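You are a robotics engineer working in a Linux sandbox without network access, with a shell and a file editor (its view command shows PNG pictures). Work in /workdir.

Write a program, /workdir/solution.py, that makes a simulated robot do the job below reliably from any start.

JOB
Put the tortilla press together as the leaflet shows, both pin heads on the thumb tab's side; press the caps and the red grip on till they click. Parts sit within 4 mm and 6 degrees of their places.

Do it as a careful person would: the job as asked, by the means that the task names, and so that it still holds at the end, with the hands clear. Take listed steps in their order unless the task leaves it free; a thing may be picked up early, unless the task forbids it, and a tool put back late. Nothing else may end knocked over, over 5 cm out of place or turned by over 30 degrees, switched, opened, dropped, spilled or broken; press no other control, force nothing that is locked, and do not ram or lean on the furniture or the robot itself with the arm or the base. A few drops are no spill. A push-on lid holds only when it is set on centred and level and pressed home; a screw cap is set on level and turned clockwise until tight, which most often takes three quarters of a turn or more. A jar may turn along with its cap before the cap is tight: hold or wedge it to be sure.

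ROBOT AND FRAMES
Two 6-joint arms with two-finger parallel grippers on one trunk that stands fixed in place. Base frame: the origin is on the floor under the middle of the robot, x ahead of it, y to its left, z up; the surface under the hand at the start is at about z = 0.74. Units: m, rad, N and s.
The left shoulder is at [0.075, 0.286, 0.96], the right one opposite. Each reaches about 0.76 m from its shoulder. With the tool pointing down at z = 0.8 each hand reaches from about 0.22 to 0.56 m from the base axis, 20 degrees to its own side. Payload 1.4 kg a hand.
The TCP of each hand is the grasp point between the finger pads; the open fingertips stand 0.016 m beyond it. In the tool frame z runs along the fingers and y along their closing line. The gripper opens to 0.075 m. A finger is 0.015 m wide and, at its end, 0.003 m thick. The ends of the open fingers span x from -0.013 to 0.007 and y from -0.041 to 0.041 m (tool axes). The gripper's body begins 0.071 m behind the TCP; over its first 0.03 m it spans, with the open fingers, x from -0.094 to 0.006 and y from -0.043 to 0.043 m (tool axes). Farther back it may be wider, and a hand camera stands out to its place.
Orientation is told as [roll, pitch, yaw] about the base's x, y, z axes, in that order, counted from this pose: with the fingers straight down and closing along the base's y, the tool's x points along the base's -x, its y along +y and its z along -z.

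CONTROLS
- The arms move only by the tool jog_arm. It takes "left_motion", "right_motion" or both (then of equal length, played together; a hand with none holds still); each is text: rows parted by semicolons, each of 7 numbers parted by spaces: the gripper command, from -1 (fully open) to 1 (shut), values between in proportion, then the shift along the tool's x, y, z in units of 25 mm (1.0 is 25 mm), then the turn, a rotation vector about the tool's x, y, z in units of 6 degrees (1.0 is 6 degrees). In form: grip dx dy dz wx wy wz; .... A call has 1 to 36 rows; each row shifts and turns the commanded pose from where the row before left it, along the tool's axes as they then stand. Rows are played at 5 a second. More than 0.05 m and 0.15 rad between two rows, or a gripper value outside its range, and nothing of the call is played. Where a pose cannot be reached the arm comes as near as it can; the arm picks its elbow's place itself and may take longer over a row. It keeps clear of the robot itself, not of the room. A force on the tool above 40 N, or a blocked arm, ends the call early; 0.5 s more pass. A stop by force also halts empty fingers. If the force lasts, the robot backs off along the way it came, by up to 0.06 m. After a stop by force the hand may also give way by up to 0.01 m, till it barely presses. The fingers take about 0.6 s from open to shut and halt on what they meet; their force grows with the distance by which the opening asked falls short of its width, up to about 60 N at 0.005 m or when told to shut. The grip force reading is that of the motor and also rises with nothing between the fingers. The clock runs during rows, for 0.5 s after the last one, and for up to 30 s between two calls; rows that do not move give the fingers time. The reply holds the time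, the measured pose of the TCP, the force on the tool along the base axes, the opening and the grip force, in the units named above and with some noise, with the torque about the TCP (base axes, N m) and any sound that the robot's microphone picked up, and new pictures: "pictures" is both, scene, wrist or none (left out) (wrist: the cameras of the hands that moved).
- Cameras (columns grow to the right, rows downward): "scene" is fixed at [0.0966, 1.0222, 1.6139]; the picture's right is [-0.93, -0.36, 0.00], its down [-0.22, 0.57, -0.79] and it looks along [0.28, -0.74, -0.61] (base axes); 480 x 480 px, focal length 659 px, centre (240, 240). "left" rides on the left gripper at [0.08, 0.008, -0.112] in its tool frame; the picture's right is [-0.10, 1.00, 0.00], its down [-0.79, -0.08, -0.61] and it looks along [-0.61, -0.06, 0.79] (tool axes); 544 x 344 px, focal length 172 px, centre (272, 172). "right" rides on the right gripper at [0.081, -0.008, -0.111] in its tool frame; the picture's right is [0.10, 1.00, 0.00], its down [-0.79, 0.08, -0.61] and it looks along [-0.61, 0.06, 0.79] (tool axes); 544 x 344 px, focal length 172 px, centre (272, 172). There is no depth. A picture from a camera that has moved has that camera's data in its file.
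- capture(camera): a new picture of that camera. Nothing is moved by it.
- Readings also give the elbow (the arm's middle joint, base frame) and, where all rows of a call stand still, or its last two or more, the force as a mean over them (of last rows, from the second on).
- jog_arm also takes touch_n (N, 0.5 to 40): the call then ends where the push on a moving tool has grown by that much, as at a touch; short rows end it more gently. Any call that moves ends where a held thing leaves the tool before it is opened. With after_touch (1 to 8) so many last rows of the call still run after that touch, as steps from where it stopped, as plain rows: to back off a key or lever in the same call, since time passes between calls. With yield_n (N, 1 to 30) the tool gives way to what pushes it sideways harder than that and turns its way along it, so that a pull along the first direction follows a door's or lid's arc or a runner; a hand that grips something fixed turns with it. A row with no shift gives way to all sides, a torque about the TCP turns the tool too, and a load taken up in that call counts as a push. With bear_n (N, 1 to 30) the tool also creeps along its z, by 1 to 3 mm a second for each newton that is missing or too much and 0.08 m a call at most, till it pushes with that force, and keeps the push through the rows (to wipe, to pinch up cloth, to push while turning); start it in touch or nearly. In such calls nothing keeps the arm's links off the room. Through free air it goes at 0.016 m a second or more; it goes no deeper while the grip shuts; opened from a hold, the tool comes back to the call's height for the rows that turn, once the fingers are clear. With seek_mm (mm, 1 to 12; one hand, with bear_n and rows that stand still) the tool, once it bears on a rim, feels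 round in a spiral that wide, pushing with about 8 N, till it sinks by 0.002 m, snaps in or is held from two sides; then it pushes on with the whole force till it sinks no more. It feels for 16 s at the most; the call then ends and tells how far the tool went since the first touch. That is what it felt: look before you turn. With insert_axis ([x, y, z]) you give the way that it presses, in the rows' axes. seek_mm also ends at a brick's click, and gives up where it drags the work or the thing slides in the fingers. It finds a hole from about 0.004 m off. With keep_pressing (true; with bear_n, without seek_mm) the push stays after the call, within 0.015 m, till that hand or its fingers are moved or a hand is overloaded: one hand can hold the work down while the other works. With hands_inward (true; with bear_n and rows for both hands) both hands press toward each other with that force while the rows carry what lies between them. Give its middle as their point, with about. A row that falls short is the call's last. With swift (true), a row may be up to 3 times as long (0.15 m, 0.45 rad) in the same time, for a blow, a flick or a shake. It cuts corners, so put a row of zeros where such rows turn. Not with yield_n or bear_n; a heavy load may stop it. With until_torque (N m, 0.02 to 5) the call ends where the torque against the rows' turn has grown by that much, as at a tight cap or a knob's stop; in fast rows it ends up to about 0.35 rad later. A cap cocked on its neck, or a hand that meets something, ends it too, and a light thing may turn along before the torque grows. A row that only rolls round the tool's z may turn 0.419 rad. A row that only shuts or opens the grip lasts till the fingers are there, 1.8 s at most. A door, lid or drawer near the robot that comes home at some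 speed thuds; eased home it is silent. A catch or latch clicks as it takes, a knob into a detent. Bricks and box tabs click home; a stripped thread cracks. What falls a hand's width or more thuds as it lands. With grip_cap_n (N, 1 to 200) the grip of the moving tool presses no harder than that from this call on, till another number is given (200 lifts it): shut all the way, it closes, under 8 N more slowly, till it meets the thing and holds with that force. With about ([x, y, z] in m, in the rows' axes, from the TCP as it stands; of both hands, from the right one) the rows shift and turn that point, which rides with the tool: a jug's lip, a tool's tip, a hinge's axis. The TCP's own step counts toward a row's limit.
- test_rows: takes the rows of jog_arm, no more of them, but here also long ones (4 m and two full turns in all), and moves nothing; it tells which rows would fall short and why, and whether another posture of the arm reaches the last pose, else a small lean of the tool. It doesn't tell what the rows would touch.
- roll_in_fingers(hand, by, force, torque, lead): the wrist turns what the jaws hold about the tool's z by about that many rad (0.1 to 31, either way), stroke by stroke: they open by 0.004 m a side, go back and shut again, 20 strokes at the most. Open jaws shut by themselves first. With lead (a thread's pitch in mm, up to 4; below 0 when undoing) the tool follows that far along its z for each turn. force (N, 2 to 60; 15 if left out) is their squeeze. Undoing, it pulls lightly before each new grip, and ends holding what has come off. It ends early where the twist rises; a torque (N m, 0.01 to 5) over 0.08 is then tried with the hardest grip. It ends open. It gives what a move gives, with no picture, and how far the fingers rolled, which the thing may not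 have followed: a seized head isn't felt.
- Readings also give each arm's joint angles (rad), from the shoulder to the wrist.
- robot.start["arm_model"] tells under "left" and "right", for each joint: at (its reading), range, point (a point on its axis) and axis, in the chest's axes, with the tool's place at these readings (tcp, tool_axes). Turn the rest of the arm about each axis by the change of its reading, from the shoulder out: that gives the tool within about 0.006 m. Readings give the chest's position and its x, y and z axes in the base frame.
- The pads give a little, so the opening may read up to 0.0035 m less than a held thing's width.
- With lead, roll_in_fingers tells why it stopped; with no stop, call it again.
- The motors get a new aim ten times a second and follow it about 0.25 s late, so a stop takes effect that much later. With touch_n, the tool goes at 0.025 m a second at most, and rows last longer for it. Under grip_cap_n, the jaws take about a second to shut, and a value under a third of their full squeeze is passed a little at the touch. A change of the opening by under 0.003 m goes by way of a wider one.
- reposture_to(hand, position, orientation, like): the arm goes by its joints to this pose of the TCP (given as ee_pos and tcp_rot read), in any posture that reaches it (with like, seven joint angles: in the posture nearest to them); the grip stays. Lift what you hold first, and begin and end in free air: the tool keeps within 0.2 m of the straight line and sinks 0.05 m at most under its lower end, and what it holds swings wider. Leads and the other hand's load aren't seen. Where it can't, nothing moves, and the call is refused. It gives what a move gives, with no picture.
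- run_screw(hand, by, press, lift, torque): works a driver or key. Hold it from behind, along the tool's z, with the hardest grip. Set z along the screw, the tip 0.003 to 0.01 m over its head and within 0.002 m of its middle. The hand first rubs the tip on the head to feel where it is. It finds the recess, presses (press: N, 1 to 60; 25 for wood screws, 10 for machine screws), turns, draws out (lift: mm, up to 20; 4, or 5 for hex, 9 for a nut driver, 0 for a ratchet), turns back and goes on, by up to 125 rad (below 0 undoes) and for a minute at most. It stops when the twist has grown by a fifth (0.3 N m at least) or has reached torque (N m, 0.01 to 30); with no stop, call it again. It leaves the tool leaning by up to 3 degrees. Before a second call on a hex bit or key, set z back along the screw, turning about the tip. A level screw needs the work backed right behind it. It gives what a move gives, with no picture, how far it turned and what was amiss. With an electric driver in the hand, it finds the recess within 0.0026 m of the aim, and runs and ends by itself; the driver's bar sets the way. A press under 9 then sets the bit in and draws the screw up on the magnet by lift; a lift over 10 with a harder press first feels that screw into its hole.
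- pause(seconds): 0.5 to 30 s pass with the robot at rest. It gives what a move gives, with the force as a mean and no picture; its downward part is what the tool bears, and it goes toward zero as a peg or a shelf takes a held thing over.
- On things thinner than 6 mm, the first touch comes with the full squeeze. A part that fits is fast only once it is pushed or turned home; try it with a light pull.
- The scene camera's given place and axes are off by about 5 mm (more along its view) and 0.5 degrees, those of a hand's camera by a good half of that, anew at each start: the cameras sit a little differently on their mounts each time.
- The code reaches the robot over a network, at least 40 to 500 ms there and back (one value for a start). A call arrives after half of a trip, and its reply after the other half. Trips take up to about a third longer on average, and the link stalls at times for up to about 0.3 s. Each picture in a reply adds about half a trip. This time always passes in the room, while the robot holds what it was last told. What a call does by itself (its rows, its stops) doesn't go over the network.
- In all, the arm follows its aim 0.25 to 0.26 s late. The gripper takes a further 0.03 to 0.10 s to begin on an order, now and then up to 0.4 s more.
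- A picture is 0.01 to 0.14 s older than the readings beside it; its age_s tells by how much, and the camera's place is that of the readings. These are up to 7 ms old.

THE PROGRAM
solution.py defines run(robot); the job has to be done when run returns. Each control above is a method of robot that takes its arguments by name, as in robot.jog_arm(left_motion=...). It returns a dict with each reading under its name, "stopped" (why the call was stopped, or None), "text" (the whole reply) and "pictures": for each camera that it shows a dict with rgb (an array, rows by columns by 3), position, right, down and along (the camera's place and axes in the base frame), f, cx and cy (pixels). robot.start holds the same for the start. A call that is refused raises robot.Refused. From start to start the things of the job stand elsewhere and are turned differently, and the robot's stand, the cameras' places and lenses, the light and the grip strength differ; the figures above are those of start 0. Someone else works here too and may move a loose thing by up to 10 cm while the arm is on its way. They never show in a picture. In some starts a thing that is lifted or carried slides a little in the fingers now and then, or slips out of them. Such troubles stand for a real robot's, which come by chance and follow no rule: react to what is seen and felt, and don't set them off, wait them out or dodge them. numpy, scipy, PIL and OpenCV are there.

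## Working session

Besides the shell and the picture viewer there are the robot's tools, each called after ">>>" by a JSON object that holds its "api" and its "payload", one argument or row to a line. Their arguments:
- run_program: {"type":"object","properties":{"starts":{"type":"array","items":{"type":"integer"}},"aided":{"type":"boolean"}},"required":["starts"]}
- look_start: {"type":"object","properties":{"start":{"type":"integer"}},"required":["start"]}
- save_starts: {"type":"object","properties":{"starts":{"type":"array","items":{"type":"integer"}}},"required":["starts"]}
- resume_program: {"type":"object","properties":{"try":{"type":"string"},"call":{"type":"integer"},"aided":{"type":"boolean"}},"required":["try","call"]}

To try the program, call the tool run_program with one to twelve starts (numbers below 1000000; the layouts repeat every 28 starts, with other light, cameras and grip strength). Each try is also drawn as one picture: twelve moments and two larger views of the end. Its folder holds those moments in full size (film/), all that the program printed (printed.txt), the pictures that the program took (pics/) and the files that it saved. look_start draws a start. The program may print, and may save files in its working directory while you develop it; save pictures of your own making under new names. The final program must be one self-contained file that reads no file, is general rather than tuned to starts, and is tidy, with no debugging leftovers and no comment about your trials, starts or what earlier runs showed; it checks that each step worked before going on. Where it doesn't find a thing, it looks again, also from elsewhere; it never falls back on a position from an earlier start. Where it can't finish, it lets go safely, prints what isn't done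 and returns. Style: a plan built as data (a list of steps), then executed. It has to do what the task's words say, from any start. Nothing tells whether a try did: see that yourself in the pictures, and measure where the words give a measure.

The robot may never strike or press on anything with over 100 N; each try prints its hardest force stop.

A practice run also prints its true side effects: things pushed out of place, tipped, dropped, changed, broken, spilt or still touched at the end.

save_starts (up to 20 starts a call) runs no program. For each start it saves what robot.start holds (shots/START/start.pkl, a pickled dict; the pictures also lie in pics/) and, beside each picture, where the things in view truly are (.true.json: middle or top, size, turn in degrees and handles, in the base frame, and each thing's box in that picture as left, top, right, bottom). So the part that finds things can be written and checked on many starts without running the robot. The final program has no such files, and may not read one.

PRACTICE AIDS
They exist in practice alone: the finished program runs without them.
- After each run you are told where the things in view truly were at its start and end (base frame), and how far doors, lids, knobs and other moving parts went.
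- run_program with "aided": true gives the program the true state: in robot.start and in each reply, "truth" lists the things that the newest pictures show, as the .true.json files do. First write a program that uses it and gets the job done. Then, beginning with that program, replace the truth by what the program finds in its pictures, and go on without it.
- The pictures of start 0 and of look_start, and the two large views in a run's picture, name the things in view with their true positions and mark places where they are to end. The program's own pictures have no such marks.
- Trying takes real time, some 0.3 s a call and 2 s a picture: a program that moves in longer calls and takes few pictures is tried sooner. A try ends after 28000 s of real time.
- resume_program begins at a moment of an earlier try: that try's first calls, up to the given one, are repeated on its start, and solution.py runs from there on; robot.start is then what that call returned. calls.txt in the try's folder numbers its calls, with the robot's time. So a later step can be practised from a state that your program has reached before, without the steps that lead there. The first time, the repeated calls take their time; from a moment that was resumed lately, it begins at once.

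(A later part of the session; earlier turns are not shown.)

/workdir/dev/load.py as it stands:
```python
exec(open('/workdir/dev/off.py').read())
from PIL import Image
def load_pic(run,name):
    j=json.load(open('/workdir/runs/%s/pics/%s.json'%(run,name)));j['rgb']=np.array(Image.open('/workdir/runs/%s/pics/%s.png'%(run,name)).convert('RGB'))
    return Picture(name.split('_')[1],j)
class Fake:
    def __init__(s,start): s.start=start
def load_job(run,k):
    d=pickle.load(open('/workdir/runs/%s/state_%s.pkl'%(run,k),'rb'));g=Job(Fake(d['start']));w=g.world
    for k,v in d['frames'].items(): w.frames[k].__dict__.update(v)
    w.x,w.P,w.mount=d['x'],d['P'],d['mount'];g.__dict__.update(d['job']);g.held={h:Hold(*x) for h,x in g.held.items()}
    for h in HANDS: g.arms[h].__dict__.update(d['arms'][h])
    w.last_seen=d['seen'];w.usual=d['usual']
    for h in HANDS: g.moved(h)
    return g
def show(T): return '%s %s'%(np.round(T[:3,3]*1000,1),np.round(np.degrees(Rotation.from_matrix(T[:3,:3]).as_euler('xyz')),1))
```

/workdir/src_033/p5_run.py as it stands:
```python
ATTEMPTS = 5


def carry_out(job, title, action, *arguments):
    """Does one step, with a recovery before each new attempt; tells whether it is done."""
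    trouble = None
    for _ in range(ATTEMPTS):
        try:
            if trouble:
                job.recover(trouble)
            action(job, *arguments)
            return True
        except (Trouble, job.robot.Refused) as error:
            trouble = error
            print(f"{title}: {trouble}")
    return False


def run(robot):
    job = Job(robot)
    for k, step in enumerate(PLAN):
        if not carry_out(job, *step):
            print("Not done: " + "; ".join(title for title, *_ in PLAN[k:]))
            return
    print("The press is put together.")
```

```bash
cd /workdir && sed -n 1,330p src/p4_job.py
```

```text
# ---------------------------------------------------------------- the press

THINGS = {"base": "base", "lid": "lid", "lever": "lever", "far pin": "pin", "near pin": "pin",
          "far cap": "cap", "near cap": "cap", "grip": "grip"}

# How each kind of part rests over the table: as it is laid out, and after a fall.
LAID_OUT = {"base": mm(), "lid": mm(z=15.5), "lever": mm(z=27), "pin": mm(z=16.7), "cap": mm(z=17), "grip": mm(z=19)}
FALLEN = {kind: [mm(z=z) @ LAID_OUT[kind] for z in (-4, 16)] for kind in ("pin", "cap", "grip")}
FALLEN["lid"] = [mm(z=z) for z in (8, 28, 48)]
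FALLEN["lever"] = [mm(z=z) for z in (14, 27, 50)] + [mm(z=z) @ degrees(y=4) @ degrees(x=roll) for z in (25, 55) for roll in (-90, 90)]

# Where each part ends, in the base's frame.
PLACES = {"lid": mm(0.3, 0, 20.1), "lever": mm(PIVOT[0], 0, PIVOT[1]),
          "grip": mm(PIVOT[0] + 140.2, 0, PIVOT[1] - 0.4) @ degrees(z=-90) @ degrees(y=20)}
for end, (hole_x, hole_z) in (("far", HINGE), ("near", PIVOT)):
    PLACES[end + " pin"], PLACES[end + " cap"] = mm(hole_x, -EAR_OUT - 12, hole_z), mm(hole_x, EAR_OUT + 2.3, hole_z)

# How a small part goes on: the sense along its y, its leading point, and how far (mm) before its place it meets.
Way = namedtuple("Way", "sense point depth")
WAYS = {"pin": Way(1, (0, 87 * MM, 0), 75), "cap": Way(-1, (0, 0, 0), 9), "grip": Way(-1, (0, 0, 0), 54.2)}

# A knuckle: the middle of its underside and its hole (in the part's frame), how deep it lies in the fork, at
# which x it comes down (the lid's has to clear a stop), and from where the right hand watches.
Knuckle = namedtuple("Knuckle", "foot hole depth x view")
KNUCKLES = {"lid": Knuckle(mm(97, 0, 0), mm(97.2, 0, 9.9), 24.6, -2, tool_at(140, -140, 80, 0, -20, 0)),
            "lever": Knuckle(mm(0, 0, -11), mm(), 25.8, 0, tool_at(85, -121, 72, 15, 0, 32))}

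Misfit = namedtuple("Misfit", "x y z roll pitch yaw")  # mm and degrees
Place = namedtuple("Place", "pose spread parent")

# From where the left hand watches a part that the right hand puts on.
VIEWS = {"far pin": tool_at(72, 68, 85, 2, -50, 0), "near pin": tool_at(50, -53, 101, 0, -55, -90),
         "grip": tool_at(140, 90, 85, 0, -45, -90)}

# A grasp: the hand, its poses on the level part and the angles by which it may lean round a round part (the
# first in reach are taken), the opening before and with the part (mm), and the part's weight (N).
Grasp = namedtuple("Grasp", "hand poses leans opening width weight")
GRASPS = {
    "base": Grasp("left", [tool_at(-97, 0, 64, 0, pitch, 0) for pitch in (-8, -14, -22, -30)], [0], 75, 61.5, 0),
    "base's lever": Grasp("left", [tool_at(-32, 0, 66, 0, pitch, 0) for pitch in (-12, -25)], [0], 36, 15, 0),
    "lid": Grasp("left", [tool_at(8, 0, 27, 0, pitch, 0) for pitch in (-15, -20, -25, -5, -32)], [0], 36, 15.5, 5.5),
    "lever": Grasp("left", [tool_at(65, 0, 9.5, 0, pitch, 0) for pitch in (-12, -18, -2, -23)], [0], 36, 15, 1.7),
    "pin": Grasp("right", [tool_at(0, 27, 0, 0, -25, 90) @ mm(z=-10)], [0, 8, 16, 24], 26, 7, 0),
    "cap": Grasp("right", [tool_at(0, 7.5, 0, 0, pitch, 0) @ mm(z=pitch / 16 - 8.8) for pitch in (-20, -28, -36, -44)], [0], 32, 15, 0),
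    "cap's sides": Grasp("left", [tool_at(0, 19, 12.5, 0, -33, -90)], [0], 32, 17, 0),
    "grip": Grasp("right", [tool_at(0, 10, 0, 0, -20, 90) @ mm(z=-12.4)], [10, 14, 17, 20, 24, 28, 33], 31, 21, 0),
}

FINGERTIPS = np.array([0, 0, 16 * MM])
ON_PIN_HEAD = tool_at(0, -17, 6, 0, -42, 90)
BAR_AXIS = mm(z=-2.45)  # in the lever's frame
HAND_OVER = mm(25, 45, 36.4)  # between two ribs of the lid, where a cap cannot roll away
WORK_X, WORK_Y = 0.345, 0.055  # with the base here, and no farther to a side, both hands reach every hole
PARKED = {hand: tool_at(300, 430 * SIDE[hand], 930, 0, -15, 0) for hand in HANDS}
LOOKOUTS = [(460, 220), (440, 60), (300, 150), (420, 380), (290, 350)]  # x, and y to the hand's side

ON_TABLE = spread_of(4, 4, 0.2, 0.05, 0.05, 2)
ON_BOARD = spread_of(3, 3, 0.4, 0.2, 0.2, 4)
ON_LID = spread_of(3, 3, 0.3, 0.1, 0, 4)
ANYHOW = spread_of(3, 3, 5, 3, 3, 4)
TUMBLED = spread_of(3, 3, 8, 7, 7, 4)
IN_FINGERS = spread_of(1.5, 0, 1.5, 0, 2.5, 0)  # in the tool's axes
ACROSS_FINGERS = spread_of(0, 0.5, 0, 0.25, 0, 0.25)
IN_FORK = spread_of(1.5, 0.8, 0.5, 0.4, 0.4, 1.2)
ON_AXIS = spread_of(0.3, 1.5, 0.3, 0.4, 0, 0.4)


def other(hand):
    return HANDS[hand == "left"]


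def short_of(name, way):
    """A small part's pose in the base's frame, so many mm before its place."""
    return PLACES[name] @ mm(y=-WAYS[THINGS[name]].sense * way)


class Job(Rig):
    """The steps of the job. Each one begins from whatever state an earlier attempt has left."""

    def __init__(self, robot):
        super().__init__(robot, THINGS)
        self.done, self.berth = set(), 0
        self.ways_out, self.last_places, self.taken_from = {}, {}, {}

    # ---- what is known

    def on_base(self, T):
        return self.world.pose("base") @ T

    def holder(self, name):
        return next((hand for hand, hold in self.held.items() if hold.name == name), None)

    def is_on_base(self, name):
        return self.world.frames[name].known and self.world.frames[name].parent == "base"

    def side_up(self, name):
        """1 or -1 where a part lies, or was taken up, with its left or its right side on top; else 0."""
        hand = self.holder(name)
        return round((-0.7 if hand else 0.7) * self.world.pose(name, hand)[2, 1]) if name in KNUCKLES else 0

    def is_on_lid(self, name):
        """Whether a cap lies where one hand leaves it for the other."""
        return THINGS[name] == "cap" and norm(self.world.pose(name, "base")[:3, 3] - HAND_OVER[:3, 3]) < 0.04

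    def holds_cap_by_sides(self, hand):
        """Held so, a cap may tilt in the fingers without that showing."""
        return hand == "left" and THINGS[self.held[hand].name] == "cap"

    def carrying(self, name, T):
        """The pose of the hand that holds a part at a pose in the base's frame."""
        return self.on_base(T) @ inv(self.world.pose(name, self.holder(name)))

    def way_left(self, name):
        """How many mm a small part still has to go."""
        return -WAYS[THINGS[name]].sense * (inv(PLACES[name]) @ self.world.pose(name, "base"))[1, 3] / MM

    def misfit(self, name):
        """How a knuckle's hole lies off its place in the fork."""
        hole = KNUCKLES[name].hole
        return Misfit(*twist_of(inv(PLACES[name] @ hole) @ self.world.pose(name, "base") @ hole) / np.repeat([MM, DEG], 3))

    def hole_in_hand(self, name):
        return (self.world.pose(name, "left") @ KNUCKLES[name].hole)[:3, 3]

    def base_astray(self):
        """How far (mm) the base is from where both hands reach all of it; a degree counts as 2.6 mm."""
        T = self.world.pose("base")
        return norm([T[0, 3] - WORK_X, max(0, abs(T[1, 3]) - WORK_Y), 0.15 * heading(T)]) / MM

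    def check_base(self):
        if self.base_astray() > 45:
            self.done.discard("base")
            raise Trouble("the base has been moved")

    # ---- finding

    def forget(self, name):
        frame = self.world.frames[name]
        self.last_places[name] = Place(self.world.pose(name), frame.freedom, frame.parent)
        frame.known = False

    def picture_from_above(self, hand):
        picture = self.picture(hand)
        if self.arms[hand].gap > 0.07:
            self.calibrate(picture)
        self.world.fit([picture], THINGS)
        return picture

    def find_laid_out(self, picture, name, turn_by):
        scope = Scope(np.eye(4), np.inf, turn_by * DEG)
        self.world.find(picture, name, [LAID_OUT[THINGS[name]]], scope, ON_TABLE if name == "base" else ON_BOARD)

    def search(self, picture, name):
        """Looks for a part where it lay last, then as it is laid out, then as it may have fallen."""
        world, kind, last = self.world, THINGS[name], self.last_places.get(name)
        if last and (last.parent == "base" or last.parent is None and name not in KNUCKLES):
            world.confirm(picture, name, *last)
        if not world.knows(name) and (kind == "base" or not last):
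            self.find_laid_out(picture, name, 84)
        if not world.knows(name) and kind != "base":
            way, spread = (0.2, TUMBLED) if name in KNUCKLES and last else (np.inf, ANYHOW)
            scope = Scope(last.pose if last else np.eye(4), way, np.pi if kind == "pin" else 84 * DEG)
            world.find(picture, name, FALLEN[kind], scope, spread)

    def locate(self, name):
        """Looks for a part whose place is not known, from one lookout after the other."""
        if self.world.knows(name):
            return
        near = self.last_places[name].pose if name in self.last_places else mm(520, 200 * SIDE[GRASPS[THINGS[name]].hand])
        near = apply(near, self.world.frames[name].shape.middle) / MM
        lookouts = [(hand, tool_at(x, y * SIDE[hand], 960, 0, -10, 0)) for x, y in LOOKOUTS for hand in HANDS]
        lookouts += [(hand, tool_at(max(290, near[0] - 30), near[1] + y, 915, 0, -10, 0)) for y in (50, -50) for hand in HANDS
                     if SIDE[hand] * (near[1] + y) > -50]
        lookouts.sort(key=lambda item: norm(item[1][:2, 3] - near[:2] * MM + [0.03, 0]) + (item[0] in self.held))
        for hand, lookout in lookouts:
            if self.can_stand(hand, lookout, 45):
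                self.park(other(hand))
                self.travel(hand, lookout)
                if hand not in self.held:
                    self.open_to(hand, 75)
                self.search(self.picture_from_above(hand), name)
                if self.world.knows(name):
                    self.park(hand)
                    return
        raise Trouble(f"the {name} is not to be found")

    def survey(self):
        """Finds the parts as they are laid out. The pin that lies nearer goes first, as it is in the way."""
        world, (x, y) = self.world, LOOKOUTS[0]
        for hand in sorted(HANDS, key=lambda hand: -SIDE[hand] * world.pose(hand)[1, 3]):
            self.reposture(hand, tool_at(x, y * SIDE[hand], 960, 0, -10, 0))
        for hand in HANDS:
            picture = self.picture_from_above(hand)
            for name, kind in THINGS.items():
                if not world.knows(name) and (name == "base" or GRASPS[kind].hand == hand):
                    self.find_laid_out(picture, name, 30)
        if world.knows("near pin") and world.middle("near pin")[0] < world.middle("far pin")[0]:
            world.frames["near pin"], world.frames["far pin"] = world.frames["far pin"], world.frames["near pin"]

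    # ---- taking and leaving

    def park(self, hand):
        if self.miss(hand, PARKED[hand]) > 60:
            self.travel(hand, PARKED[hand])
            if hand not in self.held:
                self.reposture(hand, PARKED[hand])

    def watch_from(self, hand, view, *names):
        """Brings a hand that has nothing else to do to where its camera sees the work on the base."""
        self.open_to(hand, 0)
        self.travel(hand, self.on_base(mm(y=SIDE[hand] * self.berth) @ view))
        self.look([hand], "base", *names)
        self.check_base()

    def grasp(self, name, grasp):
        """Shuts the fingers on a part where it lies."""
        hand, world = grasp.hand, self.world
        self.locate(name)
        for bend, hold, lean in product((55, 42), grasp.poses, [degrees(y=-angle) for angle in grasp.leans]):
            if all(self.can_stand(hand, mm(z=z) @ world.pose(name) @ lean @ hold, bend) for z in (0, 70)):
                break
        else:
            self.forget(name)
            raise Trouble(f"the {name} is out of reach")

        def target(height):
            return lambda: mm(z=height) @ world.pose(name) @ lean @ hold

        def look():
            self.look([hand], *([name, "base"] if self.is_on_lid(name) else [name]))

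        self.travel(hand, target(70)())
        self.open_to(hand, grasp.opening)
        world.loosen(name, world.frames[name].freedom)
        look()
        self.steer(hand, target(35 if name == "base" else 24), look, 3.5, rounds=2)
        if self.steer(hand, target(0), look, 3 if name == "base" else 1.7, step=6, rounds=2) > 6:
            raise Trouble(f"the fingers do not get round the {name}")
        before = world.pose(hand)
        self.open_to(hand, 0)
        before = between(before, world.pose(hand), 0.5)
        if abs(self.arms[hand].gap / MM - grasp.width) > 3.5:
            self.open_to(hand, grasp.opening)
            raise Trouble(f"the {name} is not between the fingers")
        if not self.is_on_base(name):
            self.taken_from.setdefault(name, world.pose(name) @ lean)
        # The flat fingers centre the part and turn it into their plane; within that plane it stays as it lay.
        in_hand = twist(twist_of(inv(before) @ target(0)()) * [1, 0, 1, 0, 1, 0]) @ inv(hold)
        at_pads = adjoint(inv(in_hand) @ mm(z=10))
        at_pads[4] *= THINGS[name] not in WAYS
        world.put(name, world.pose(hand) @ in_hand, at_pads @ IN_FINGERS, hand)
        world.loosen(name, at_pads @ ACROSS_FINGERS)
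        self.held[hand] = Hold(name, self.arms[hand].gap, in_hand)
        self.relax(hand)

    def bear(self, hand, weight):
        """Lets a relaxed hand take up so much (N) of the weight of what it holds."""
        arm = self.arms[hand]
        arm.weight, arm.weight_point = weight, apply(inv(self.world.pose(hand)), self.world.middle(self.held[hand].name))
        self.lean(hand, weight * UP, arm.weight_point)

    def pick(self, name, grasp):
        """Takes a part up, unless it is in that hand already."""
        hand, world = grasp.hand, self.world
        if self.holder(name) == hand:
            return
        self.grasp(name, grasp)
        if grasp.weight:
            self.bear(hand, grasp.weight)
        self.glide(hand, mm(z=60) @ world.pose(hand), step=8)
        world.loosen(name, 0.6 * world.frames[name].freedom)
        self.look([hand], name)

    def release(self, name, T, spread, parent=None):
        """Lets go of a part, which is taken to lie at this pose from then on."""
        hand = self.holder(name)
        self.relax(hand)
        gap = self.held.pop(hand).gap
        self.world.put(name, T, spread, parent)
        self.open_to(hand, min(75, max(34, gap / MM + 19)))

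    def place_to_leave(self, name):
        """Where a held part was first taken from; one that lay on its side goes there half way upright."""
        hand, place = self.holder(name), self.taken_from[name]
        if not self.side_up(name):
            return place
        places = [levelled(place) @ mm(x, y, 14) @ degrees(x=45 * self.side_up(name)) for x in (0, -20, -40) for y in (0, 120)]
        return next((T for T in places if self.can_stand(hand, T @ inv(self.world.pose(name, hand)), 50)), places[-1])

    def put_back(self, hand):
        """Lays down what a hand holds; the base stays where it stands."""
        world, name = self.world, self.held[hand].name
        if name == "base":
            T = world.pose(name)
            self.release(name, shift(z=TABLE - T[2, 3]) @ levelled(T), ON_TABLE)
            world.loosen(name, 1.5 * ON_TABLE)
            world.loosen(hand, World.HAND_SPREAD)
        else:
            place, spread = (self.on_base(HAND_OVER), ON_LID) if self.holds_cap_by_sides(hand) else (self.place_to_leave(name), ANYHOW)
            self.park(other(hand))
            goal = place @ inv(world.pose(name, hand))
            self.travel(hand, mm(z=30) @ goal)
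            self.glide(hand, mm(z=-2) @ goal, step=4)
            self.trim(hand, mm(z=-2) @ goal, 3, nudges=3)
            self.release(name, levelled(place), spread)
            self.ways_out[hand] = -0.04 * goal[:3, 2]
            if name in KNUCKLES:
                self.forget(name)
        self.withdraw(hand)

    def withdraw(self, hand):
        """Takes a hand back along the way that it came in, and up."""
        if hand in self.ways_out:
            out = shift(*self.ways_out.pop(hand)) @ self.world.pose(hand)
            for push in (2, 7):
                if self.miss(hand, out) > 10:
                    self.glide(hand, out, step=6, push=push)
        self.rise(hand)

    def bring(self, name, T, look, tolerance, point=(0, 0, 0), **options):
        """Steers a held part to a pose in the base's frame, minding this point of it most."""
        hand = self.holder(name)
        return self.steer(hand, lambda: self.carrying(name, T), look, tolerance,
                          apply(self.world.pose(name, hand), point), **options)

    def feed_part(self, name, end, enough, hands):
        """Lines a held small part up before its hole or shaft, and slides it on till `end` mm are left."""
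        hand, way, world = self.holder(name), WAYS[THINGS[name]], self.world
```

```bash
cd /workdir && sed -n 331,660p src/p4_job.py; cat src/p5_run.py
```

```text
        def look():
            self.look(hands, name, "base")

        def look_in_touch():
            world.loosen(name, 0.15 * world.frames[name].freedom)
            world.loosen("base", 0.1 * ON_TABLE)
            look()

        def line(left):
            return self.carrying(name, short_of(name, left))

        world.loosen(name, 0.6 * world.frames[name].freedom)
        look()
        self.bring(name, short_of(name, way.depth + 11), look, 1.8, way.point, step=6, rounds=2)
        self.ways_out[hand] = (self.on_base(short_of(name, way.depth + 18)) - self.on_base(short_of(name, end)))[:3, 3]
        point = apply(world.pose(name, hand), way.point)
        self.enter(hand, line, point, way.depth, look_in_touch)
        if self.way_left(name) < way.depth - 3:
            self.feed(hand, line, point, end, look_in_touch)
        if self.way_left(name) > enough:
            raise Stuck(name, self.way_left(name))

    def press_on(self, name, hands, against=None):
        """Slides a cap or the grip on and presses ever harder till it clicks; the other hand may press back as hard.

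        Where no click is heard, a light pull tells whether the part is fast.
        """
        hand, clicks = self.holder(name), self.clicks
        axis = self.on_base(PLACES[name])[:3, 1] * WAYS[THINGS[name]].sense
        self.feed_part(name, 2.5, 6 if against else 10, hands)
        for _ in range(12):
            if self.clicks > clicks or max(arm.stretch() for arm in self.arms.values()) > 85:
                break
            if against:
                self.lean(against, -1.5 * axis, FINGERTIPS)
            self.lean(hand, 1.5 * axis, self.world.pose(name, hand)[:3, 3])
        self.relax(*HANDS if against else [hand])
        if self.clicks == clicks:
            self.glide(hand, shift(*-0.01 * axis) @ self.world.pose(hand), step=3, push=2)
            self.world.loosen("base", ON_TABLE)
            self.look(hands, name, "base")
            if self.way_left(name) > 1.5:
                raise Trouble(f"the {name} does not click")
        self.release(name, self.on_base(PLACES[name]), ON_AXIS, "base")

    def check_place(self, name, hands):
        self.look(hands, name, "base")
        if self.way_left(name) > 3:
            raise Stuck(name, self.way_left(name))

    # ---- the steps

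    def drag(self, name, goal):
        """Slides the base towards a goal with the hand on its side, as far as that hand may go."""
        world, start = self.world, self.world.pose(name)
        hand = "left" if start[1, 3] > 0 else "right"
        if hand in self.held:
            self.put_back(hand)
        self.park(other(hand))
        self.grasp(name, GRASPS["base's lever" if self.is_on_base("near pin") else name]._replace(hand=hand))
        self.look([hand], name)
        ends = [between(start, goal, share) @ inv(world.pose(name, hand)) for share in np.arange(1, 0, -0.1)]
        end = next((T for T in ends if self.can_stand(hand, T, 40)), ends[-1])
        for _ in range(4):
            self.glide(hand, end, step=10, push=10)
            if self.miss(hand, end, world.pose(name, hand)[:3, 3]) < 10:
                break
        self.put_back(hand)
        self.look([hand], name)

    def draw_base(self, name):
        """Brings the base to where both hands reach all of it, but not right up to a board."""
        self.locate(name)
        y = self.world.pose(name)[1, 3]
        goal = shift(WORK_X, np.clip(np.clip(0, y - 0.04, y + 0.04), -WORK_Y, WORK_Y), TABLE)
        for _ in range(4):
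            if self.base_astray() < 30:
                return
            self.drag(name, goal)
        raise Trouble("the base has not come along")

    def set_upright(self, name):
        """Takes up a lever that lies on its side, and lays it down so that it falls on its underside."""
        across = BAR_AXIS @ degrees(x=-90 * self.side_up(name)) @ inv(BAR_AXIS)
        self.pick(name, GRASPS[name]._replace(poses=[across @ T for T in GRASPS[name].poses]))
        self.put_back("left")
        self.locate(name)
        if self.side_up(name):
            raise Trouble(f"the {name} stays on its side")

    def enter_fork(self, name):
        """Brings the knuckle of the lid or the lever down between the cheeks of its fork."""
        knuckle, world = KNUCKLES[name], self.world

        def place(x, y, z, roll=0):
            return PLACES[name] @ knuckle.foot @ mm(x, y, knuckle.depth + z) @ degrees(x=roll) @ inv(knuckle.foot)

        def look():
            self.look(HANDS, name, "base")

        def glide(T):
            self.glide("left", self.carrying(name, T), step=3)
            look()

        self.travel("left", self.carrying(name, place(12, 0, 42)))
        world.loosen(name, 0.6 * world.frames[name].freedom)
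        look()
        self.check_base()
        self.bring(name, place(10, -3, 34, -5), look, 4.5, rounds=1)
        # The knuckle has under a millimetre to spare: rolled, one corner enters first and slides to the fork's cheek.
        self.bring(name, place(2, -5, 12, -10), look, 1.7, knuckle.hole[:3, 3], step=6)
        glide(place(1, -5, -2.6, -10))
        glide(place(0.5, 2, -3.6, -10))
        if self.misfit(name).y < 0.8:
            self.trim("left", self.carrying(name, place(0.5, 2.5, -4.5, -10)), 1.5, self.hole_in_hand(name), nudges=3)
        glide(place(0, 2, -13))
        if self.misfit(name).z > knuckle.depth - 6:
            raise Trouble(f"the {name}'s knuckle rests on the fork")

    def line_up(self, name):
        """Lowers a knuckle in its fork till the part rests, and slides it till the holes are in line."""
        knuckle, world = KNUCKLES[name], self.world

        def look():
            world.catch_up()
            world.assume((adjoint(inv(knuckle.hole)) @ world.relative_sway(name, "base"))[1], self.misfit(name).y * MM, 0.6 * MM)
            self.look(HANDS, name, "base")
            return self.misfit(name)

        def place(x, y, z, roll=0.0, pitch=0.0):
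            return self.carrying(name, PLACES[name] @ knuckle.hole @ mm(x, y, z) @ degrees(roll, pitch) @ inv(knuckle.hole))

        off, point = self.misfit(name), self.hole_in_hand(name)
        for _ in range(3):
            if off.z < 3:
                break
            if off.x > knuckle.x + 2:
                self.trim("left", place(knuckle.x, 0, max(off.z, 9)), 1.2, point)
            self.glide("left", place(knuckle.x, 0, -3), step=2.5)
            off = look()
        self.relax("left")
        self.bear("left", 0.7 * GRASPS[name].weight)
        for k in range(8):
            off = look()
            if off.z > 3 or abs(off.x) < 0.6 + 0.05 * k and abs(off.yaw) < 0.5 + 0.05 * k:
                break
            self.trim("left", place(0, off.y, off.z, off.roll, off.pitch), 0.4, point, nudges=3)

    def seat(self, name):
        """Lays the lid or the lever down with its knuckle in its fork and the holes in line."""
        knuckle, world, grasp = KNUCKLES[name], self.world, GRASPS[name]
        self.locate(name)
        if self.side_up(name):
            self.set_upright(name)
        if self.is_on_base(name) and self.misfit(name).z < 3 and abs(self.misfit(name).y) < 4:
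            self.grasp(name, grasp)
        else:
            self.pick(name, grasp)
        self.watch_from("right", knuckle.view)
        if norm(self.misfit(name)[:3]) > 12:
            self.enter_fork(name)
        self.line_up(name)
        self.release(name, world.pose(name), IN_FORK, "base")
        self.withdraw("left")
        self.look(HANDS, name, "base")
        off = self.misfit(name)
        if abs(off.x) > 1.8 or abs(off.z) > 2.5 or abs(off.yaw) > 1.2:
            raise Trouble(f"the {name}'s hole is not in line with the fork's")

    def push_pin(self, pin, in_sight):
        """Pushes a pin home with the right hand's fingertips, which stay on its head."""
        world = self.world

        def line(way):
            return self.on_base(short_of(pin, way)) @ ON_PIN_HEAD

        def look():
            self.look(HANDS, *[pin] * in_sight, "base")

        def look_in_touch():
            ahead = (inv(line(0)) @ world.pose("right"))[:3, 3] @ ON_PIN_HEAD[1, :3] / MM
            world.put(pin, self.on_base(short_of(pin, max(0, min(self.way_left(pin), -ahead)))), ON_AXIS, "base")
            world.loosen("base", 0.2 * ON_TABLE)
            look()

        self.ways_out["right"] = -0.02 * self.on_base(PLACES[pin])[:3, 1]
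        self.steer("right", lambda: line(self.way_left(pin) + 6), look, 1.6, FINGERTIPS, rounds=2)
        self.feed("right", line, FINGERTIPS, -0.5, look_in_touch)
        if self.way_left(pin) > 2.5:
            raise Stuck(pin, self.way_left(pin))

    def face_pin(self, pin):
        """Brings the right hand's nearly shut fingers behind a pin's head."""
        self.open_to("right", 4)
        self.travel("right", mm(z=30) @ self.on_base(short_of(pin, self.way_left(pin) + 25)) @ ON_PIN_HEAD)
        self.world.loosen(pin, ON_AXIS)
        self.look(["right"], pin, "base")
        self.glide("right", self.on_base(short_of(pin, self.way_left(pin) + 10)) @ ON_PIN_HEAD, step=8)
        self.look(["right"], "base")

    def fit_pin(self, pin, hinged):
        """Slides a pin half way in by its shaft, then pushes it home by its head."""
        self.locate(pin)
        if not self.is_on_base(pin):
            self.pick(pin, GRASPS["pin"])
        self.watch_from("left", VIEWS[pin], hinged)
        if self.holder(pin):
            self.travel("right", self.carrying(pin, mm(z=20) @ short_of(pin, 92)))
            try:
                self.feed_part(pin, 37, 54, HANDS)
            except Stuck as stuck:
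                if stuck.way < WAYS["pin"].depth - 5:  # through the fork's cheek, but not into the knuckle
                    self.done.discard(hinged)
                raise
            self.release(pin, self.on_base(short_of(pin, self.way_left(pin))), ON_AXIS, "base")
            self.ways_out.pop("right")
            self.glide("right", self.on_base(short_of(pin, self.way_left(pin) + 14)) @ ON_PIN_HEAD, step=8)
            self.look(HANDS, pin, "base")
            self.open_to("right", 4)
        else:
            self.face_pin(pin)
        self.push_pin(pin, in_sight=True)
        self.relax("right")
        self.withdraw("right")

    def hand_over(self, cap):
        """The right hand lays a cap on the lid, where the left hand reaches it."""
        def look():
            self.look(["right"], cap, "base")

        def place(z):
            return mm(z=z) @ HAND_OVER @ degrees(x=5)

        self.park("left")
        self.pick(cap, GRASPS["cap"])
        self.travel("right", self.carrying(cap, place(50)))
        look()
        self.check_base()
        self.bring(cap, place(12), look, 2.5, rounds=2)
        self.bring(cap, place(-0.5), look, 3, step=3, rounds=1)
        T = self.world.pose(cap, "base")
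        self.release(cap, self.on_base(levelled(shift(z=HAND_OVER[2, 3] - T[2, 3]) @ T)), ON_LID)
        self.withdraw("right")
        look()

    def fit_cap(self, cap, pin):
        """The left hand presses a cap on while the right hand backs the pin's head."""
        self.locate(cap)
        if not self.is_on_base(cap):
            if self.holder(cap) != "left":
                if self.holder(cap) or not self.is_on_lid(cap):
                    self.hand_over(cap)
                self.park("right")
                self.pick(cap, GRASPS["cap's sides"])
            self.travel("left", self.carrying(cap, mm(z=20) @ short_of(cap, 38)))
            self.look(["left"], cap, "base")
            self.check_base()
            self.face_pin(pin)
            self.push_pin(pin, in_sight=False)
            self.lean("right", 2 * self.on_base(PLACES[pin])[:3, 1], FINGERTIPS)
            self.press_on(cap, ["left"], against="right")
            for hand in HANDS:
                self.withdraw(hand)
        self.check_place(cap, ["left"])

    def fit_grip(self, grip):
        """Pushes the red grip on to the lever's round end."""
        self.locate(grip)
        if not self.is_on_base(grip):
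            self.park("left")
            self.pick(grip, GRASPS[grip])
            self.watch_from("left", VIEWS[grip], "lever")
            self.travel("right", self.carrying(grip, mm(z=25) @ short_of(grip, 72)))
            self.press_on(grip, HANDS)
            self.ways_out.pop("right")
            self.withdraw("right")
        self.check_place(grip, HANDS)

    def clear_hands(self):
        for hand in HANDS:
            self.park(hand)

    # ---- when something went wrong

    def free_hands(self):
        """Brings both hands out into free air."""
        if self.holder("base"):
            self.put_back(self.holder("base"))
        self.relax(*self.ways_out)
        for hand in HANDS:
            self.withdraw(hand)

    def recover(self, trouble, start_anew):
        """Frees the hands, puts back what has to be taken anew, and looks for what was lost from sight."""
        if isinstance(trouble, Slipped):
            gap, spot = self.held.pop(trouble.hand).gap, self.world.middle(trouble.name)
            for name in KNUCKLES:  # a falling part may have knocked these over
                if self.world.knows(name) and name not in self.done and norm(self.world.middle(name) - spot) < 0.2:
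                    self.forget(name)
            self.forget(trouble.name)
            self.open_to(trouble.hand, gap / MM)
            self.relax(trouble.hand)
        if isinstance(trouble, NotSeen) and not self.holder(trouble.name):
            self.forget(trouble.name)
        if isinstance(trouble, Crowded):
            hand, self.berth = other(trouble.hand), self.berth + 12
            self.glide(hand, mm(y=30 * SIDE[hand]) @ self.world.pose(hand))
        self.free_hands()
        if isinstance(trouble, Crowded):
            self.park(other(trouble.hand))
        for hand in list(self.held):
            if start_anew or isinstance(trouble, Askew) or self.holds_cap_by_sides(hand):
                self.put_back(hand)
        for name in THINGS:
            if name in self.done and not self.world.frames[name].known:
                self.locate(name)
                if not self.is_on_base(name):
                    self.done.discard(name)

    def give_up(self, trouble):
        self.done.clear()
        self.recover(trouble, start_anew=True)
        self.clear_hands()


Step = namedtuple("Step", "name title action parts")
PLAN = [
    Step("survey", "find the parts", Job.survey, []),
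    Step("base", "draw the base within reach", Job.draw_base, ["base"]),
    Step("lid", "lay the lid into the low fork", Job.seat, ["lid"]),
    Step("far pin", "push the far pin through from the thumb tab's side", Job.fit_pin, ["far pin", "lid"]),
    Step("far cap", "press the far cap on", Job.fit_cap, ["far cap", "far pin"]),
    Step("lever", "lay the lever into the tall fork", Job.seat, ["lever"]),
    Step("near pin", "push the near pin through from the thumb tab's side", Job.fit_pin, ["near pin", "lever"]),
    Step("near cap", "press the near cap on", Job.fit_cap, ["near cap", "near pin"]),
    Step("grip", "press the red grip on", Job.fit_grip, ["grip"]),
    Step("clear", "take the hands clear", Job.clear_hands, []),
]
ATTEMPTS = 8


def steps_left(job):
    return [step for step in PLAN if step.name not in job.done]


def run(robot):
    job, step, trouble, failures = Job(robot), PLAN[0], None, Counter()
    while steps_left(job) and failures[step.name] < ATTEMPTS:
        try:
            if trouble:
                job.recover(trouble, start_anew=failures[step.name] % 3 == 0)
            step, trouble = steps_left(job)[0], None
            step.action(job, *step.parts)
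            job.done.add(step.name)
        except (Trouble, robot.Refused) as error:
            trouble = error
            failures[step.name] += 1
            print(f"{step.title}: {trouble}")
    if not steps_left(job):
        print("The press is put together.")
        return
    print("Not done: " + "; ".join(step.title for step in steps_left(job)))
    try:
        job.give_up(trouble)
    except (Trouble, robot.Refused) as error:
        print(f"The hands are not clear: {error}")
```

```bash
cd /workdir && ls runs | tail -15 && grep -n '!!\|=====' runs/050*2812*/dev.txt 2>/dev/null | head -40; ls runs/050* | head -30; grep -rhi "left the tool\|leaves the tool\|has left" runs/0[345]*/dev.txt | sed 's/[0-9.]\+/N/g' | sort | uniq -c | sort -rn | head
```

```text
049_start2817
049_start2819
049_start2823
050_start2800
050_start2801
050_start2802
050_start2803
050_start2804
050_start2806
050_start2812
050_start2813
050_start2814
050_start2817
050_start2823
050_start2824
1:===== 0 find the parts
16:===== 1 draw the base within reach
51:===== 2 lay the lid into the low fork
113:===== 3 push the far pin through from the thumb tab's side
213:===== 5 lay the lever into the tall fork
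254:!! 249 FAULT drop lever [261.8   0.9 815.3] [-6.8  0.  -1.6]
257:!! 251 lay the lever into the tall fork: the lever has slipped out of the left hand
265:===== 5 lay the lever into the tall fork
307:!! 288 FAULT drop lever [261.8  -0.2 835.3] [-9.1  0.3 -2.1]
309:!! 289 lay the lever into the tall fork: the left hand was held back on its way
317:===== 5 lay the lever into the tall fork
324:!! 299 lay the lever into the tall fork: the lever does not show where it was
343:===== 5 lay the lever into the tall fork
379:!! 337 lay the lever into the tall fork: the lever is out of reach
385:===== 5 lay the lever into the tall fork
401:!! 351 lay the lever into the tall fork: the lever is out of reach
407:===== 5 lay the lever into the tall fork
417:!! 359 lay the lever into the tall fork: the lever is out of reach
418:!! 359 Not done: lay the lever into the tall fork
runs/050_start2800:
calls.txt
dev.txt
film
film.png
ov
pics
printed.txt
rec.pkl
solution.py
state_1.pkl
state_2.pkl
state_3.pkl
state_4.pkl
state_6.pkl

runs/050_start2801:
calls.txt
dev.txt
film
film.png
ov
pics
printed.txt
rec.pkl
solution.py
state_1.pkl
state_2.pkl
state_3.pkl
state_4.pkl
      2 N jog_ l p[N N N] gap N F[N, N, N] stopped in row N (left hand): the held thing left the tool; the commanded pose is now the measured one
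      1 N jog_ l p[N N N] gap N F[N, -N, N] stopped in row N (left hand): the held thing left the tool; the commanded pose is now the measured one
      1 N jog_ l p[N N N] gap N F[N, -N, -N] stopped in row N (left hand): the held thing left the tool; the commanded pose is now the measured one
      1 N jog_ l p[N N N ] gap N F[-N, -N, -N] stopped in row N (left hand): the held thing left the tool; the commanded pose is now the measured one
      1 N jog_ l p[N N  N] gap N F[-N, N, -N] stopped in row N (left hand): the held thing left the tool; the commanded pose is now the measured one
      1 N jog_ l p[N N  N ] gap N F[N, N, -N] stopped in row N (left hand): the held thing left the tool; the commanded pose is now the measured one
      1 N jog_ l p[N -N N] gap N F[-N, N, N] stopped in row N (left hand): the held thing left the tool; the commanded pose is now the measured one
      1 N jog_ l p[N  N N] gap N F[-N, N, N] stopped in row N (left hand): the held thing left the tool; the commanded pose is now the measured one
      1 N jog_ l p[N  N N] gap N F[-N, N, -N] stopped in row N (left hand): the held thing left the tool; the commanded pose is now the measured one
```

```bash
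cd /workdir && cat src/p1_shapes.py | sed -n 1,110p; cat dev/build.py
```

```text
"""Puts the tortilla press together as its leaflet shows.

Every part has an edge model. A Kalman filter fits these models to the pictures and so keeps the
poses of the parts and the true poses of the hands. The job is a list of steps (PLAN); each step
steers by the pictures, checks its result and tries again where it has to.
"""
from collections import Counter, namedtuple
from itertools import product

import cv2
import numpy as np
from scipy.spatial import ConvexHull
from scipy.spatial.transform import Rotation

MM = 0.001
DEG = np.pi / 180
TABLE = 0.74
UP = np.array([0.0, 0.0, 1.0])
HANDS = ("left", "right")
SIDE = {"left": 1, "right": -1}


class Trouble(Exception):
    """A step did not work as it should."""


class NotSeen(Trouble):
    def __init__(self, name):
        super().__init__(f"the {name} does not show where it was")
        self.name = name


class Slipped(Trouble):
    def __init__(self, hand, name):
        super().__init__(f"the {name} has slipped out of the {hand} hand")
        self.hand, self.name = hand, name


class Askew(Trouble):
    def __init__(self, name):
        super().__init__(f"the {name} has slid in the fingers")


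class Stuck(Trouble):
    def __init__(self, name, way):
        super().__init__(f"the {name} sticks {way:.0f} mm before its place")
        self.name, self.way = name, way


class Crowded(Trouble):
    def __init__(self, hand):
        super().__init__(f"the other arm is in the {hand} arm's way")
        self.hand = hand


# ---------------------------------------------------------------- poses

def turn(vector):
    return Rotation.from_rotvec(vector).as_matrix()


def turn_of(R):
    return Rotation.from_matrix(R).as_rotvec()


def pose(p=(0, 0, 0), R=np.eye(3)):
    T = np.eye(4)
    T[:3, :3], T[:3, 3] = R, p
    return T


def shift(x=0.0, y=0.0, z=0.0):
    return pose((x, y, z))


def spin(x=0.0, y=0.0, z=0.0):
    return pose(R=turn([x, y, z]))


def twist(v):
    return pose(v[:3], turn(v[3:]))


def twist_of(T):
    return np.r_[T[:3, 3], turn_of(T[:3, :3])]


def inv(T):
    return pose(-T[:3, :3].T @ T[:3, 3], T[:3, :3].T)


def apply(T, points):
    return np.asarray(points) @ T[:3, :3].T + T[:3, 3]


def adjoint(T):
    A = np.zeros((6, 6))
    A[:3, :3] = A[3:, 3:] = T[:3, :3]
    A[:3, 3:] = np.cross(T[:3, 3], T[:3, :3].T).T
    return A


def between(A, B, t):
    return A @ twist(t * twist_of(inv(A) @ B))


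def heading(T):
    return np.arctan2(T[1, 0], T[0, 0])


"""build.py [final] | [last [resume.pkl|- [fault]]]"""
import sys,glob
a=sys.argv[1:];s=''.join(open(p).read() for p in sorted(glob.glob('/workdir/src/p[1-5]_*.py')))
if a!=['final']:
    s+='\nLAST,RESUME,FAULT=%s,%r,%r\n'%(a[0] if a else 99,a[1] if a[1:] and a[1]!='-' else None,a[2] if a[2:] else None)+open('/workdir/dev/hook.py').read()
open('/workdir/solution.py','w').write(s)
```

```bash
cd /workdir && sed -n 300,420p runs/050_start2812/dev.txt | cut -c1-230; cat dev/fault.py; cat dev/refind.py
```

```text
   284 look l3.5/0.6 r0.4/0.1 lever 0.77/0.66 ~[10.2  4.4 68.2] [ 0.5  0.4 -0.4] H[66.7  0.9 -2.8] [-179.9  -11.6 -179.5] | base 0.79/0.86 [357.9  -3.3 740.1] [-0.   0.1 -2.1] x2
> steer left 4.5
285 jog_ l p[338.1  -0.6 871.4] gap 15.1 F[4.3, -4.6, -1.7]
   287 look l1.9/0.5 r0.5/0.1 lever 0.76/0.64 ~[ 8.2 -3.4 62.1] [-4.8 -0.2 -0.6] H[66.7  0.8 -2.8] [-179.8  -11.6 -179.4] | base 0.73/0.86 [357.8  -3.3 740.1] [-0.   0.1 -2.1] x2
< steer 3.3
> steer left 1.7
288 jog_ l p[331.8   3.5 846.9] gap 15.1 F[3.5, -4.1, -2.5]
!! 288 FAULT drop lever [261.8  -0.2 835.3] [-9.1  0.3 -2.1]
289 jog_ l p[332.6   1.5 846.5] gap 22.6 F[0.9, 0.0, 0.0] left hand out of reach, approached as far as the arm can: row 1 (row 1: the arm can't take that pose from this posture; short by 0.0 m and 0.052 rad)
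!! 289 lay the lever into the tall fork: the left hand was held back on its way
> recover
> withdraw left
290 jog_ l p[335.5  -1.6 884.9] gap 22.6 F[0.2, 0.4, -2.6]
291 repo l p[335.2  -0.4 884.5] gap 22.6 F[-1.7, 0.7, -0.7]
292 jog_ l p[335.1  -0.5 884.5] gap 22.6 F[-0.3, 0.8, -0.4]
> withdraw right
293 jog_ r p[ 441.3 -115.2  879.6] gap 0.0 F[-0.6, -1.3, -2.3]
===== 5 lay the lever into the tall fork
294 jog_ r p[ 441.  -115.3  880. ] gap 0.0 F[-0.6, -0.5, -1.2]
295 jog_ r p[ 445.2 -122.9  815.6] gap 0.0 F[0.5, 0.2, 1.6]
   296 look r1.1/0.1 base 0.80 [357.9  -3.3 740.1] [-0.   0.1 -2.1] x1
> enter_fork lever
297 jog_ l p[342.3   0.3 874.2] gap 22.6 F[-1.5, 3.0, -0.1]
   299 look l0.7/0.5 r0.3/0.0 lever 0.28/0.13 ~[13.4 -1.  64.8] [-0.9 -0.4 -0. ] H[66.7  0.8 -2.8] [-179.8  -11.6 -179.4] | base 0.67/0.81 [357.8  -3.3 740.1] [-0.   0.1 -2. ] x3
!! 299 lay the lever into the tall fork: the lever does not show where it was
> recover
> withdraw left
300 jog_ l p[343.8  -0.1 882. ] gap 22.6 F[-0.1, 1.0, -2.5]
> withdraw right
301 jog_ r p[ 444.3 -123.7  878.8] gap 0.0 F[-0.2, 0.3, -2.4]
> put_back left
302 jog_ r p[ 308.4 -430.   936.2] gap 0.0 F[2.7, -1.1, 1.9]
303 repo r p[ 308.9 -428.3  934.9] gap 0.0 F[-0.7, 0.4, 1.7]
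304 jog_ r p[ 308.9 -428.2  934.7] gap 0.0 F[-0.5, -1.7, 1.2]
305 jog_ l p[497.6 155.2 809.6] gap 22.6 F[0.9, -0.4, 1.1]
306 jog_ l p[501.1 154.1 777.4] gap 22.6 F[-0.7, -0.1, 1.8]
   trim 0 calls 2.5 -> 2.5 [-0.7, -0.1, 1.8]
> release lever
307 jog_ l p[501.  153.7 777.1] gap 22.6 F[-0.2, 0.4, 0.2]
308 jog_ l p[501.  153.8 777.1] gap 34.9 F[0.0, -0.6, 0.2]
> withdraw left
309 jog_ l p[491.6 154.7 812.4] gap 34.9 F[2.9, -0.9, -2.7]
310 jog_ l p[491.2 154.  880.7] gap 34.9 F[-2.0, 1.2, -2.2]
===== 5 lay the lever into the tall fork
311 jog_ l p[494.2 203.6 916.2] gap 34.9 F[-1.7, 0.7, -3.2]
312 jog_ l p[494.1 203.5 917.1] gap 74.3 F[3.7, -1.3, -1.2]
> search lever
   313 find l0.0/0.0 lever False [644.9 154.  795. ] [-90.    4.  -13.7] x21
314 jog_ l p[461.8 224.5 963.7] gap 74.3 F[6.9, -1.4, 1.5]
315 jog_ l p[461.6 224.7 963.7] gap 74.3 F[6.7, -1.8, 1.3]
> search lever
   316 find l0.0/0.0 lever False [612.4 111.7 765. ] [-90.    4.  -38.7] x39
317 jog_ l p[436.5  64.8 959.8] gap 74.3 F[-5.2, 4.3, -2.2]
318 jog_ l p[436.5  64.6 959.8] gap 74.3 F[-4.7, 4.2, -2.4]
> search lever
   319 find l0.0/0.0 lever False [586.8 152.9 754. ] [0.  0.  8.5] x57
320 jog_ l p[300.8 155.6 964.7] gap 74.3 F[2.7, -2.6, 1.4]
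321 jog_ l p[300.9 155.7 964.6] gap 74.3 F[2.6, -2.8, 2.1]
> search lever
   322 find l0.0/0.0 lever False [425.5 101.5 795. ] [90.   4.  80.7] x75
323 jog_ l p[296.9 432.4 930. ] gap 74.3 F[4.4, 1.2, 1.4]
324 repo l p[296.8 432.4 929.9] gap 74.3 F[1.4, 0.0, 1.1]
325 jog_ l p[296.7 432.4 929.8] gap 74.3 F[2.4, 0.3, 0.7]
326 jog_ r p[441.7 -49.5 960.9] gap 0.0 F[-5.0, -3.3, -1.9]
327 jog_ r p[442.  -49.7 961.4] gap 74.4 F[0.5, -0.5, -0.1]
> search lever
   328 find r0.0/0.0 lever False [427.4 100.7 765. ] [90.   4.  -2.6] x93
329 jog_ r p[ 307.2 -428.2  935. ] gap 74.4 F[2.7, -1.7, 0.6]
330 repo r p[ 308.3 -427.8  933.6] gap 74.4 F[1.6, -0.8, 1.7]
331 jog_ r p[ 308.7 -427.9  933.5] gap 74.4 F[1.1, -1.4, 1.6]
332 jog_ l p[415.2 382.4 956.4] gap 74.3 F[-6.6, -0.8, -2.5]
333 jog_ l p[415.1 382.4 956.5] gap 74.3 F[-6.3, -0.5, -2.3]
> search lever
   334 find l0.0/0.0 lever True [636.  132.8 797.2] [ 86.2   8.7 -84.5] x111
335 jog_ l p[296.9 428.9 935.3] gap 74.3 F[3.6, 1.3, 1.3]
336 repo l p[296.7 428.7 934.1] gap 74.3 F[1.8, 0.4, 1.4]
337 jog_ l p[296.7 428.7 933.9] gap 74.3 F[0.6, 0.0, 2.8]
> set_upright lever
> grasp lever
!! 337 lay the lever into the tall fork: the lever is out of reach
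> recover
> withdraw left
338 jog_ l p[296.6 428.6 933.8] gap 74.3 F[1.4, 0.9, 2.6]
> withdraw right
339 jog_ r p[ 307.9 -427.2  932.2] gap 74.4 F[0.4, 0.3, 0.7]
===== 5 lay the lever into the tall fork
340 jog_ l p[438.2  65.2 953.8] gap 74.3 F[-7.8, 6.6, -3.1]
341 jog_ l p[438.4  65.1 953.8] gap 74.3 F[-7.5, 6.1, -3.0]
> search lever
   342 find l0.0/0.0 lever False [649.3 102.1 791.2] [-94.   -0.7 -89.3] x129
343 jog_ l p[296.  431.7 935.3] gap 74.3 F[3.4, 0.9, 1.3]
344 repo l p[296.1 431.9 934.8] gap 74.3 F[0.9, -0.4, 1.2]
345 jog_ l p[295.9 432.1 934.4] gap 74.3 F[0.8, 0.1, 1.8]
346 jog_ r p[440.2 -49.3 962.4] gap 74.4 F[-7.7, -4.1, -3.1]
347 jog_ r p[440.3 -49.2 962.5] gap 74.4 F[-7.5, -4.6, -3.6]
> search lever
   348 find r0.3/0.1 lever True [661.9  48.  780. ] [ -5.7   9.  -84. ] x147
349 jog_ r p[ 311.  -425.5  936.5] gap 74.4 F[4.5, -2.2, 1.7]
350 repo r p[ 308.8 -425.1  933.5] gap 74.4 F[1.9, -0.8, 2.0]
351 jog_ r p[ 308.7 -425.2  933.2] gap 74.4 F[1.1, -0.1, 1.4]
> grasp lever
!! 351 lay the lever into the tall fork: the lever is out of reach
> recover
> withdraw left
352 jog_ l p[294.7 431.7 932.7] gap 74.3 F[0.7, 0.3, 1.4]
> withdraw right
353 jog_ r p[ 308.5 -425.2  933. ] gap 74.4 F[1.4, 0.3, 1.5]
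===== 5 lay the lever into the tall fork
354 jog_ r p[440.9 -50.1 960.7] gap 74.4 F[-6.8, -5.2, -2.5]
355 jog_ r p[441.  -50.  960.7] gap 74.4 F[-7.3, -4.6, -3.4]
> search lever
   356 find r0.1/0.0 lever True [664.8  46.8 768.5] [ 91.9   8.3 -82.1] x165
357 jog_ r p[ 309.7 -429.1  936.4] gap 74.4 F[3.6, -0.7, 0.9]
358 repo r p[ 309.2 -427.6  934. ] gap 74.4 F[2.2, -0.9, 2.4]
359 jog_ r p[ 309.2 -427.6  933.9] gap 74.4 F[1.7, -1.9, 2.2]
> set_upright lever
> grasp lever
!! 359 lay the lever into the tall fork: the lever is out of reach
!! 359 Not done: lay the lever into the tall fork
> recover
> withdraw left
frng=np.random.default_rng(int(time.time()*1e6)%2**31);COUNT={};NDROP=Counter()
_bear=_Job.bear;_play2=Rig.play;_pick=_Job.pick
if 'short' in FAULT: PLAN[:]=[s for s in PLAN if s.name in('survey','base','lid','far pin','lever')]
def let_fall(self,hand,how):
    name=self.held[hand].name;print('FAULT',how,name,show(self.world.pose(name)))
    self.open_to(hand,self.arms[hand].gap/MM+7);self.open_to(hand,0)
def pick(self,name,grasp):
    had=self.holder(name)==grasp.hand;side=False
    if not had and name in KNUCKLES and name in FAULT and NDROP[name]<(2 if 'short' in FAULT else 1):
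        NDROP[name]+=1;side=name=='lever' and NDROP[name]==1 and 'side' in FAULT and frng.random()<0.2
        if not side: COUNT[name]=int(frng.uniform(8,60) if NDROP[name]>1 else frng.uniform(35,62))
    _pick(self,name,grasp)
    if side:
        for roll in frng.permutation([-72,72]):
            goal=self.taken_from[name]@mm(-40,0,30)@degrees(x=roll)@inv(self.world.pose(name,'left'))
            if self.can_stand('left',goal,40):
                self.glide('left',mm(z=40)@goal);self.glide('left',goal);let_fall(self,'left','side')
        print('FAULT side out of reach')
def play(self,hand,aims):
    hold=self.held.get(hand)
    if hold and hold.name in COUNT and self.arms[hand].weight:
        aims=list(aims);k=COUNT[hold.name]
        if k<len(aims):
            del COUNT[hold.name]
            if k: _play2(self,hand,aims[:k])
            let_fall(self,hand,'drop')
        else: COUNT[hold.name]-=len(aims)
    return _play2(self,hand,aims)
_Job.pick=pick;Rig.play=play
"""refind.py RUN:call:name ...  offline search on a saved picture"""
exec(open('/workdir/dev/load.py').read())
import re
def records(run):
    f=open('/workdir/runs/%s/rec.pkl'%run,'rb');out=[]
    while True:
        try: out.append(pickle.load(f))
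        except Exception: return out
def at_call(run,call):
    ks=[(int(k),int(n)) for k,n in re.findall(r'== saved (\d+) call (\d+)',open('/workdir/runs/%s/dev.txt'%run).read()) if int(n)<call]
    g=load_job(run,max(ks,key=lambda a:a[1])[0]);w=g.world
    for r in records(run):
        if r[1]<call and r[0]=='play': a=g.arms[r[2]];a.q,a.reading,a.gap=r[6:9];a.slack=np.zeros(6)
        if r[1]<call and r[0]=='look': last=r[3]
    for h in HANDS: g.moved(h)
    caps=[int(l.split()[0]) for l in open('/workdir/runs/%s/calls.txt'%run) if 'capture' in l]
    names=sorted((os.path.basename(f)[:-4] for f in glob.glob('/workdir/runs/%s/pics/*.png'%run) if '/000_' not in f),key=lambda s:int(s.split('_')[0]))
    assert len(caps)==len(names),(len(caps),len(names));p=load_pic(run,names[caps.index(call)])
    g.arms[p.camera].reading=p.given_pose@g.arms[p.camera].tool_in_camera;g.moved(p.camera)
    return g,p,last
_fit=World.fit
def fit(w,pictures,names):
    T=w.pose(names[0]);r=_fit(w,pictures,names)
    if VERB: print('   try',show(T),'->',show(w.pose(names[0])),['%.2f'%v for v in r.values()])
    return r
World.fit=fit
VERB=os.environ.get('V')
if __name__=='__main__':
    ims=[]
    for a in sys.argv[1:]:
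        run,call,name=a.split(':');g,p,last=at_call(run,int(call));w=g.world
        T=last.get(name,w.pose(name));g.forget(name);g.last_places[name]=Place(T,None,'left');t=time.time();g.search(p,name)
        print(a,w.knows(name),show(w.pose(name)),'%.0fs'%(time.time()-t))
        f='/tmp/rf%d.png'%len(ims);Image.fromarray(overlay(w,p)).save(f);ims.append(f)
    print(' '.join(ims))
```

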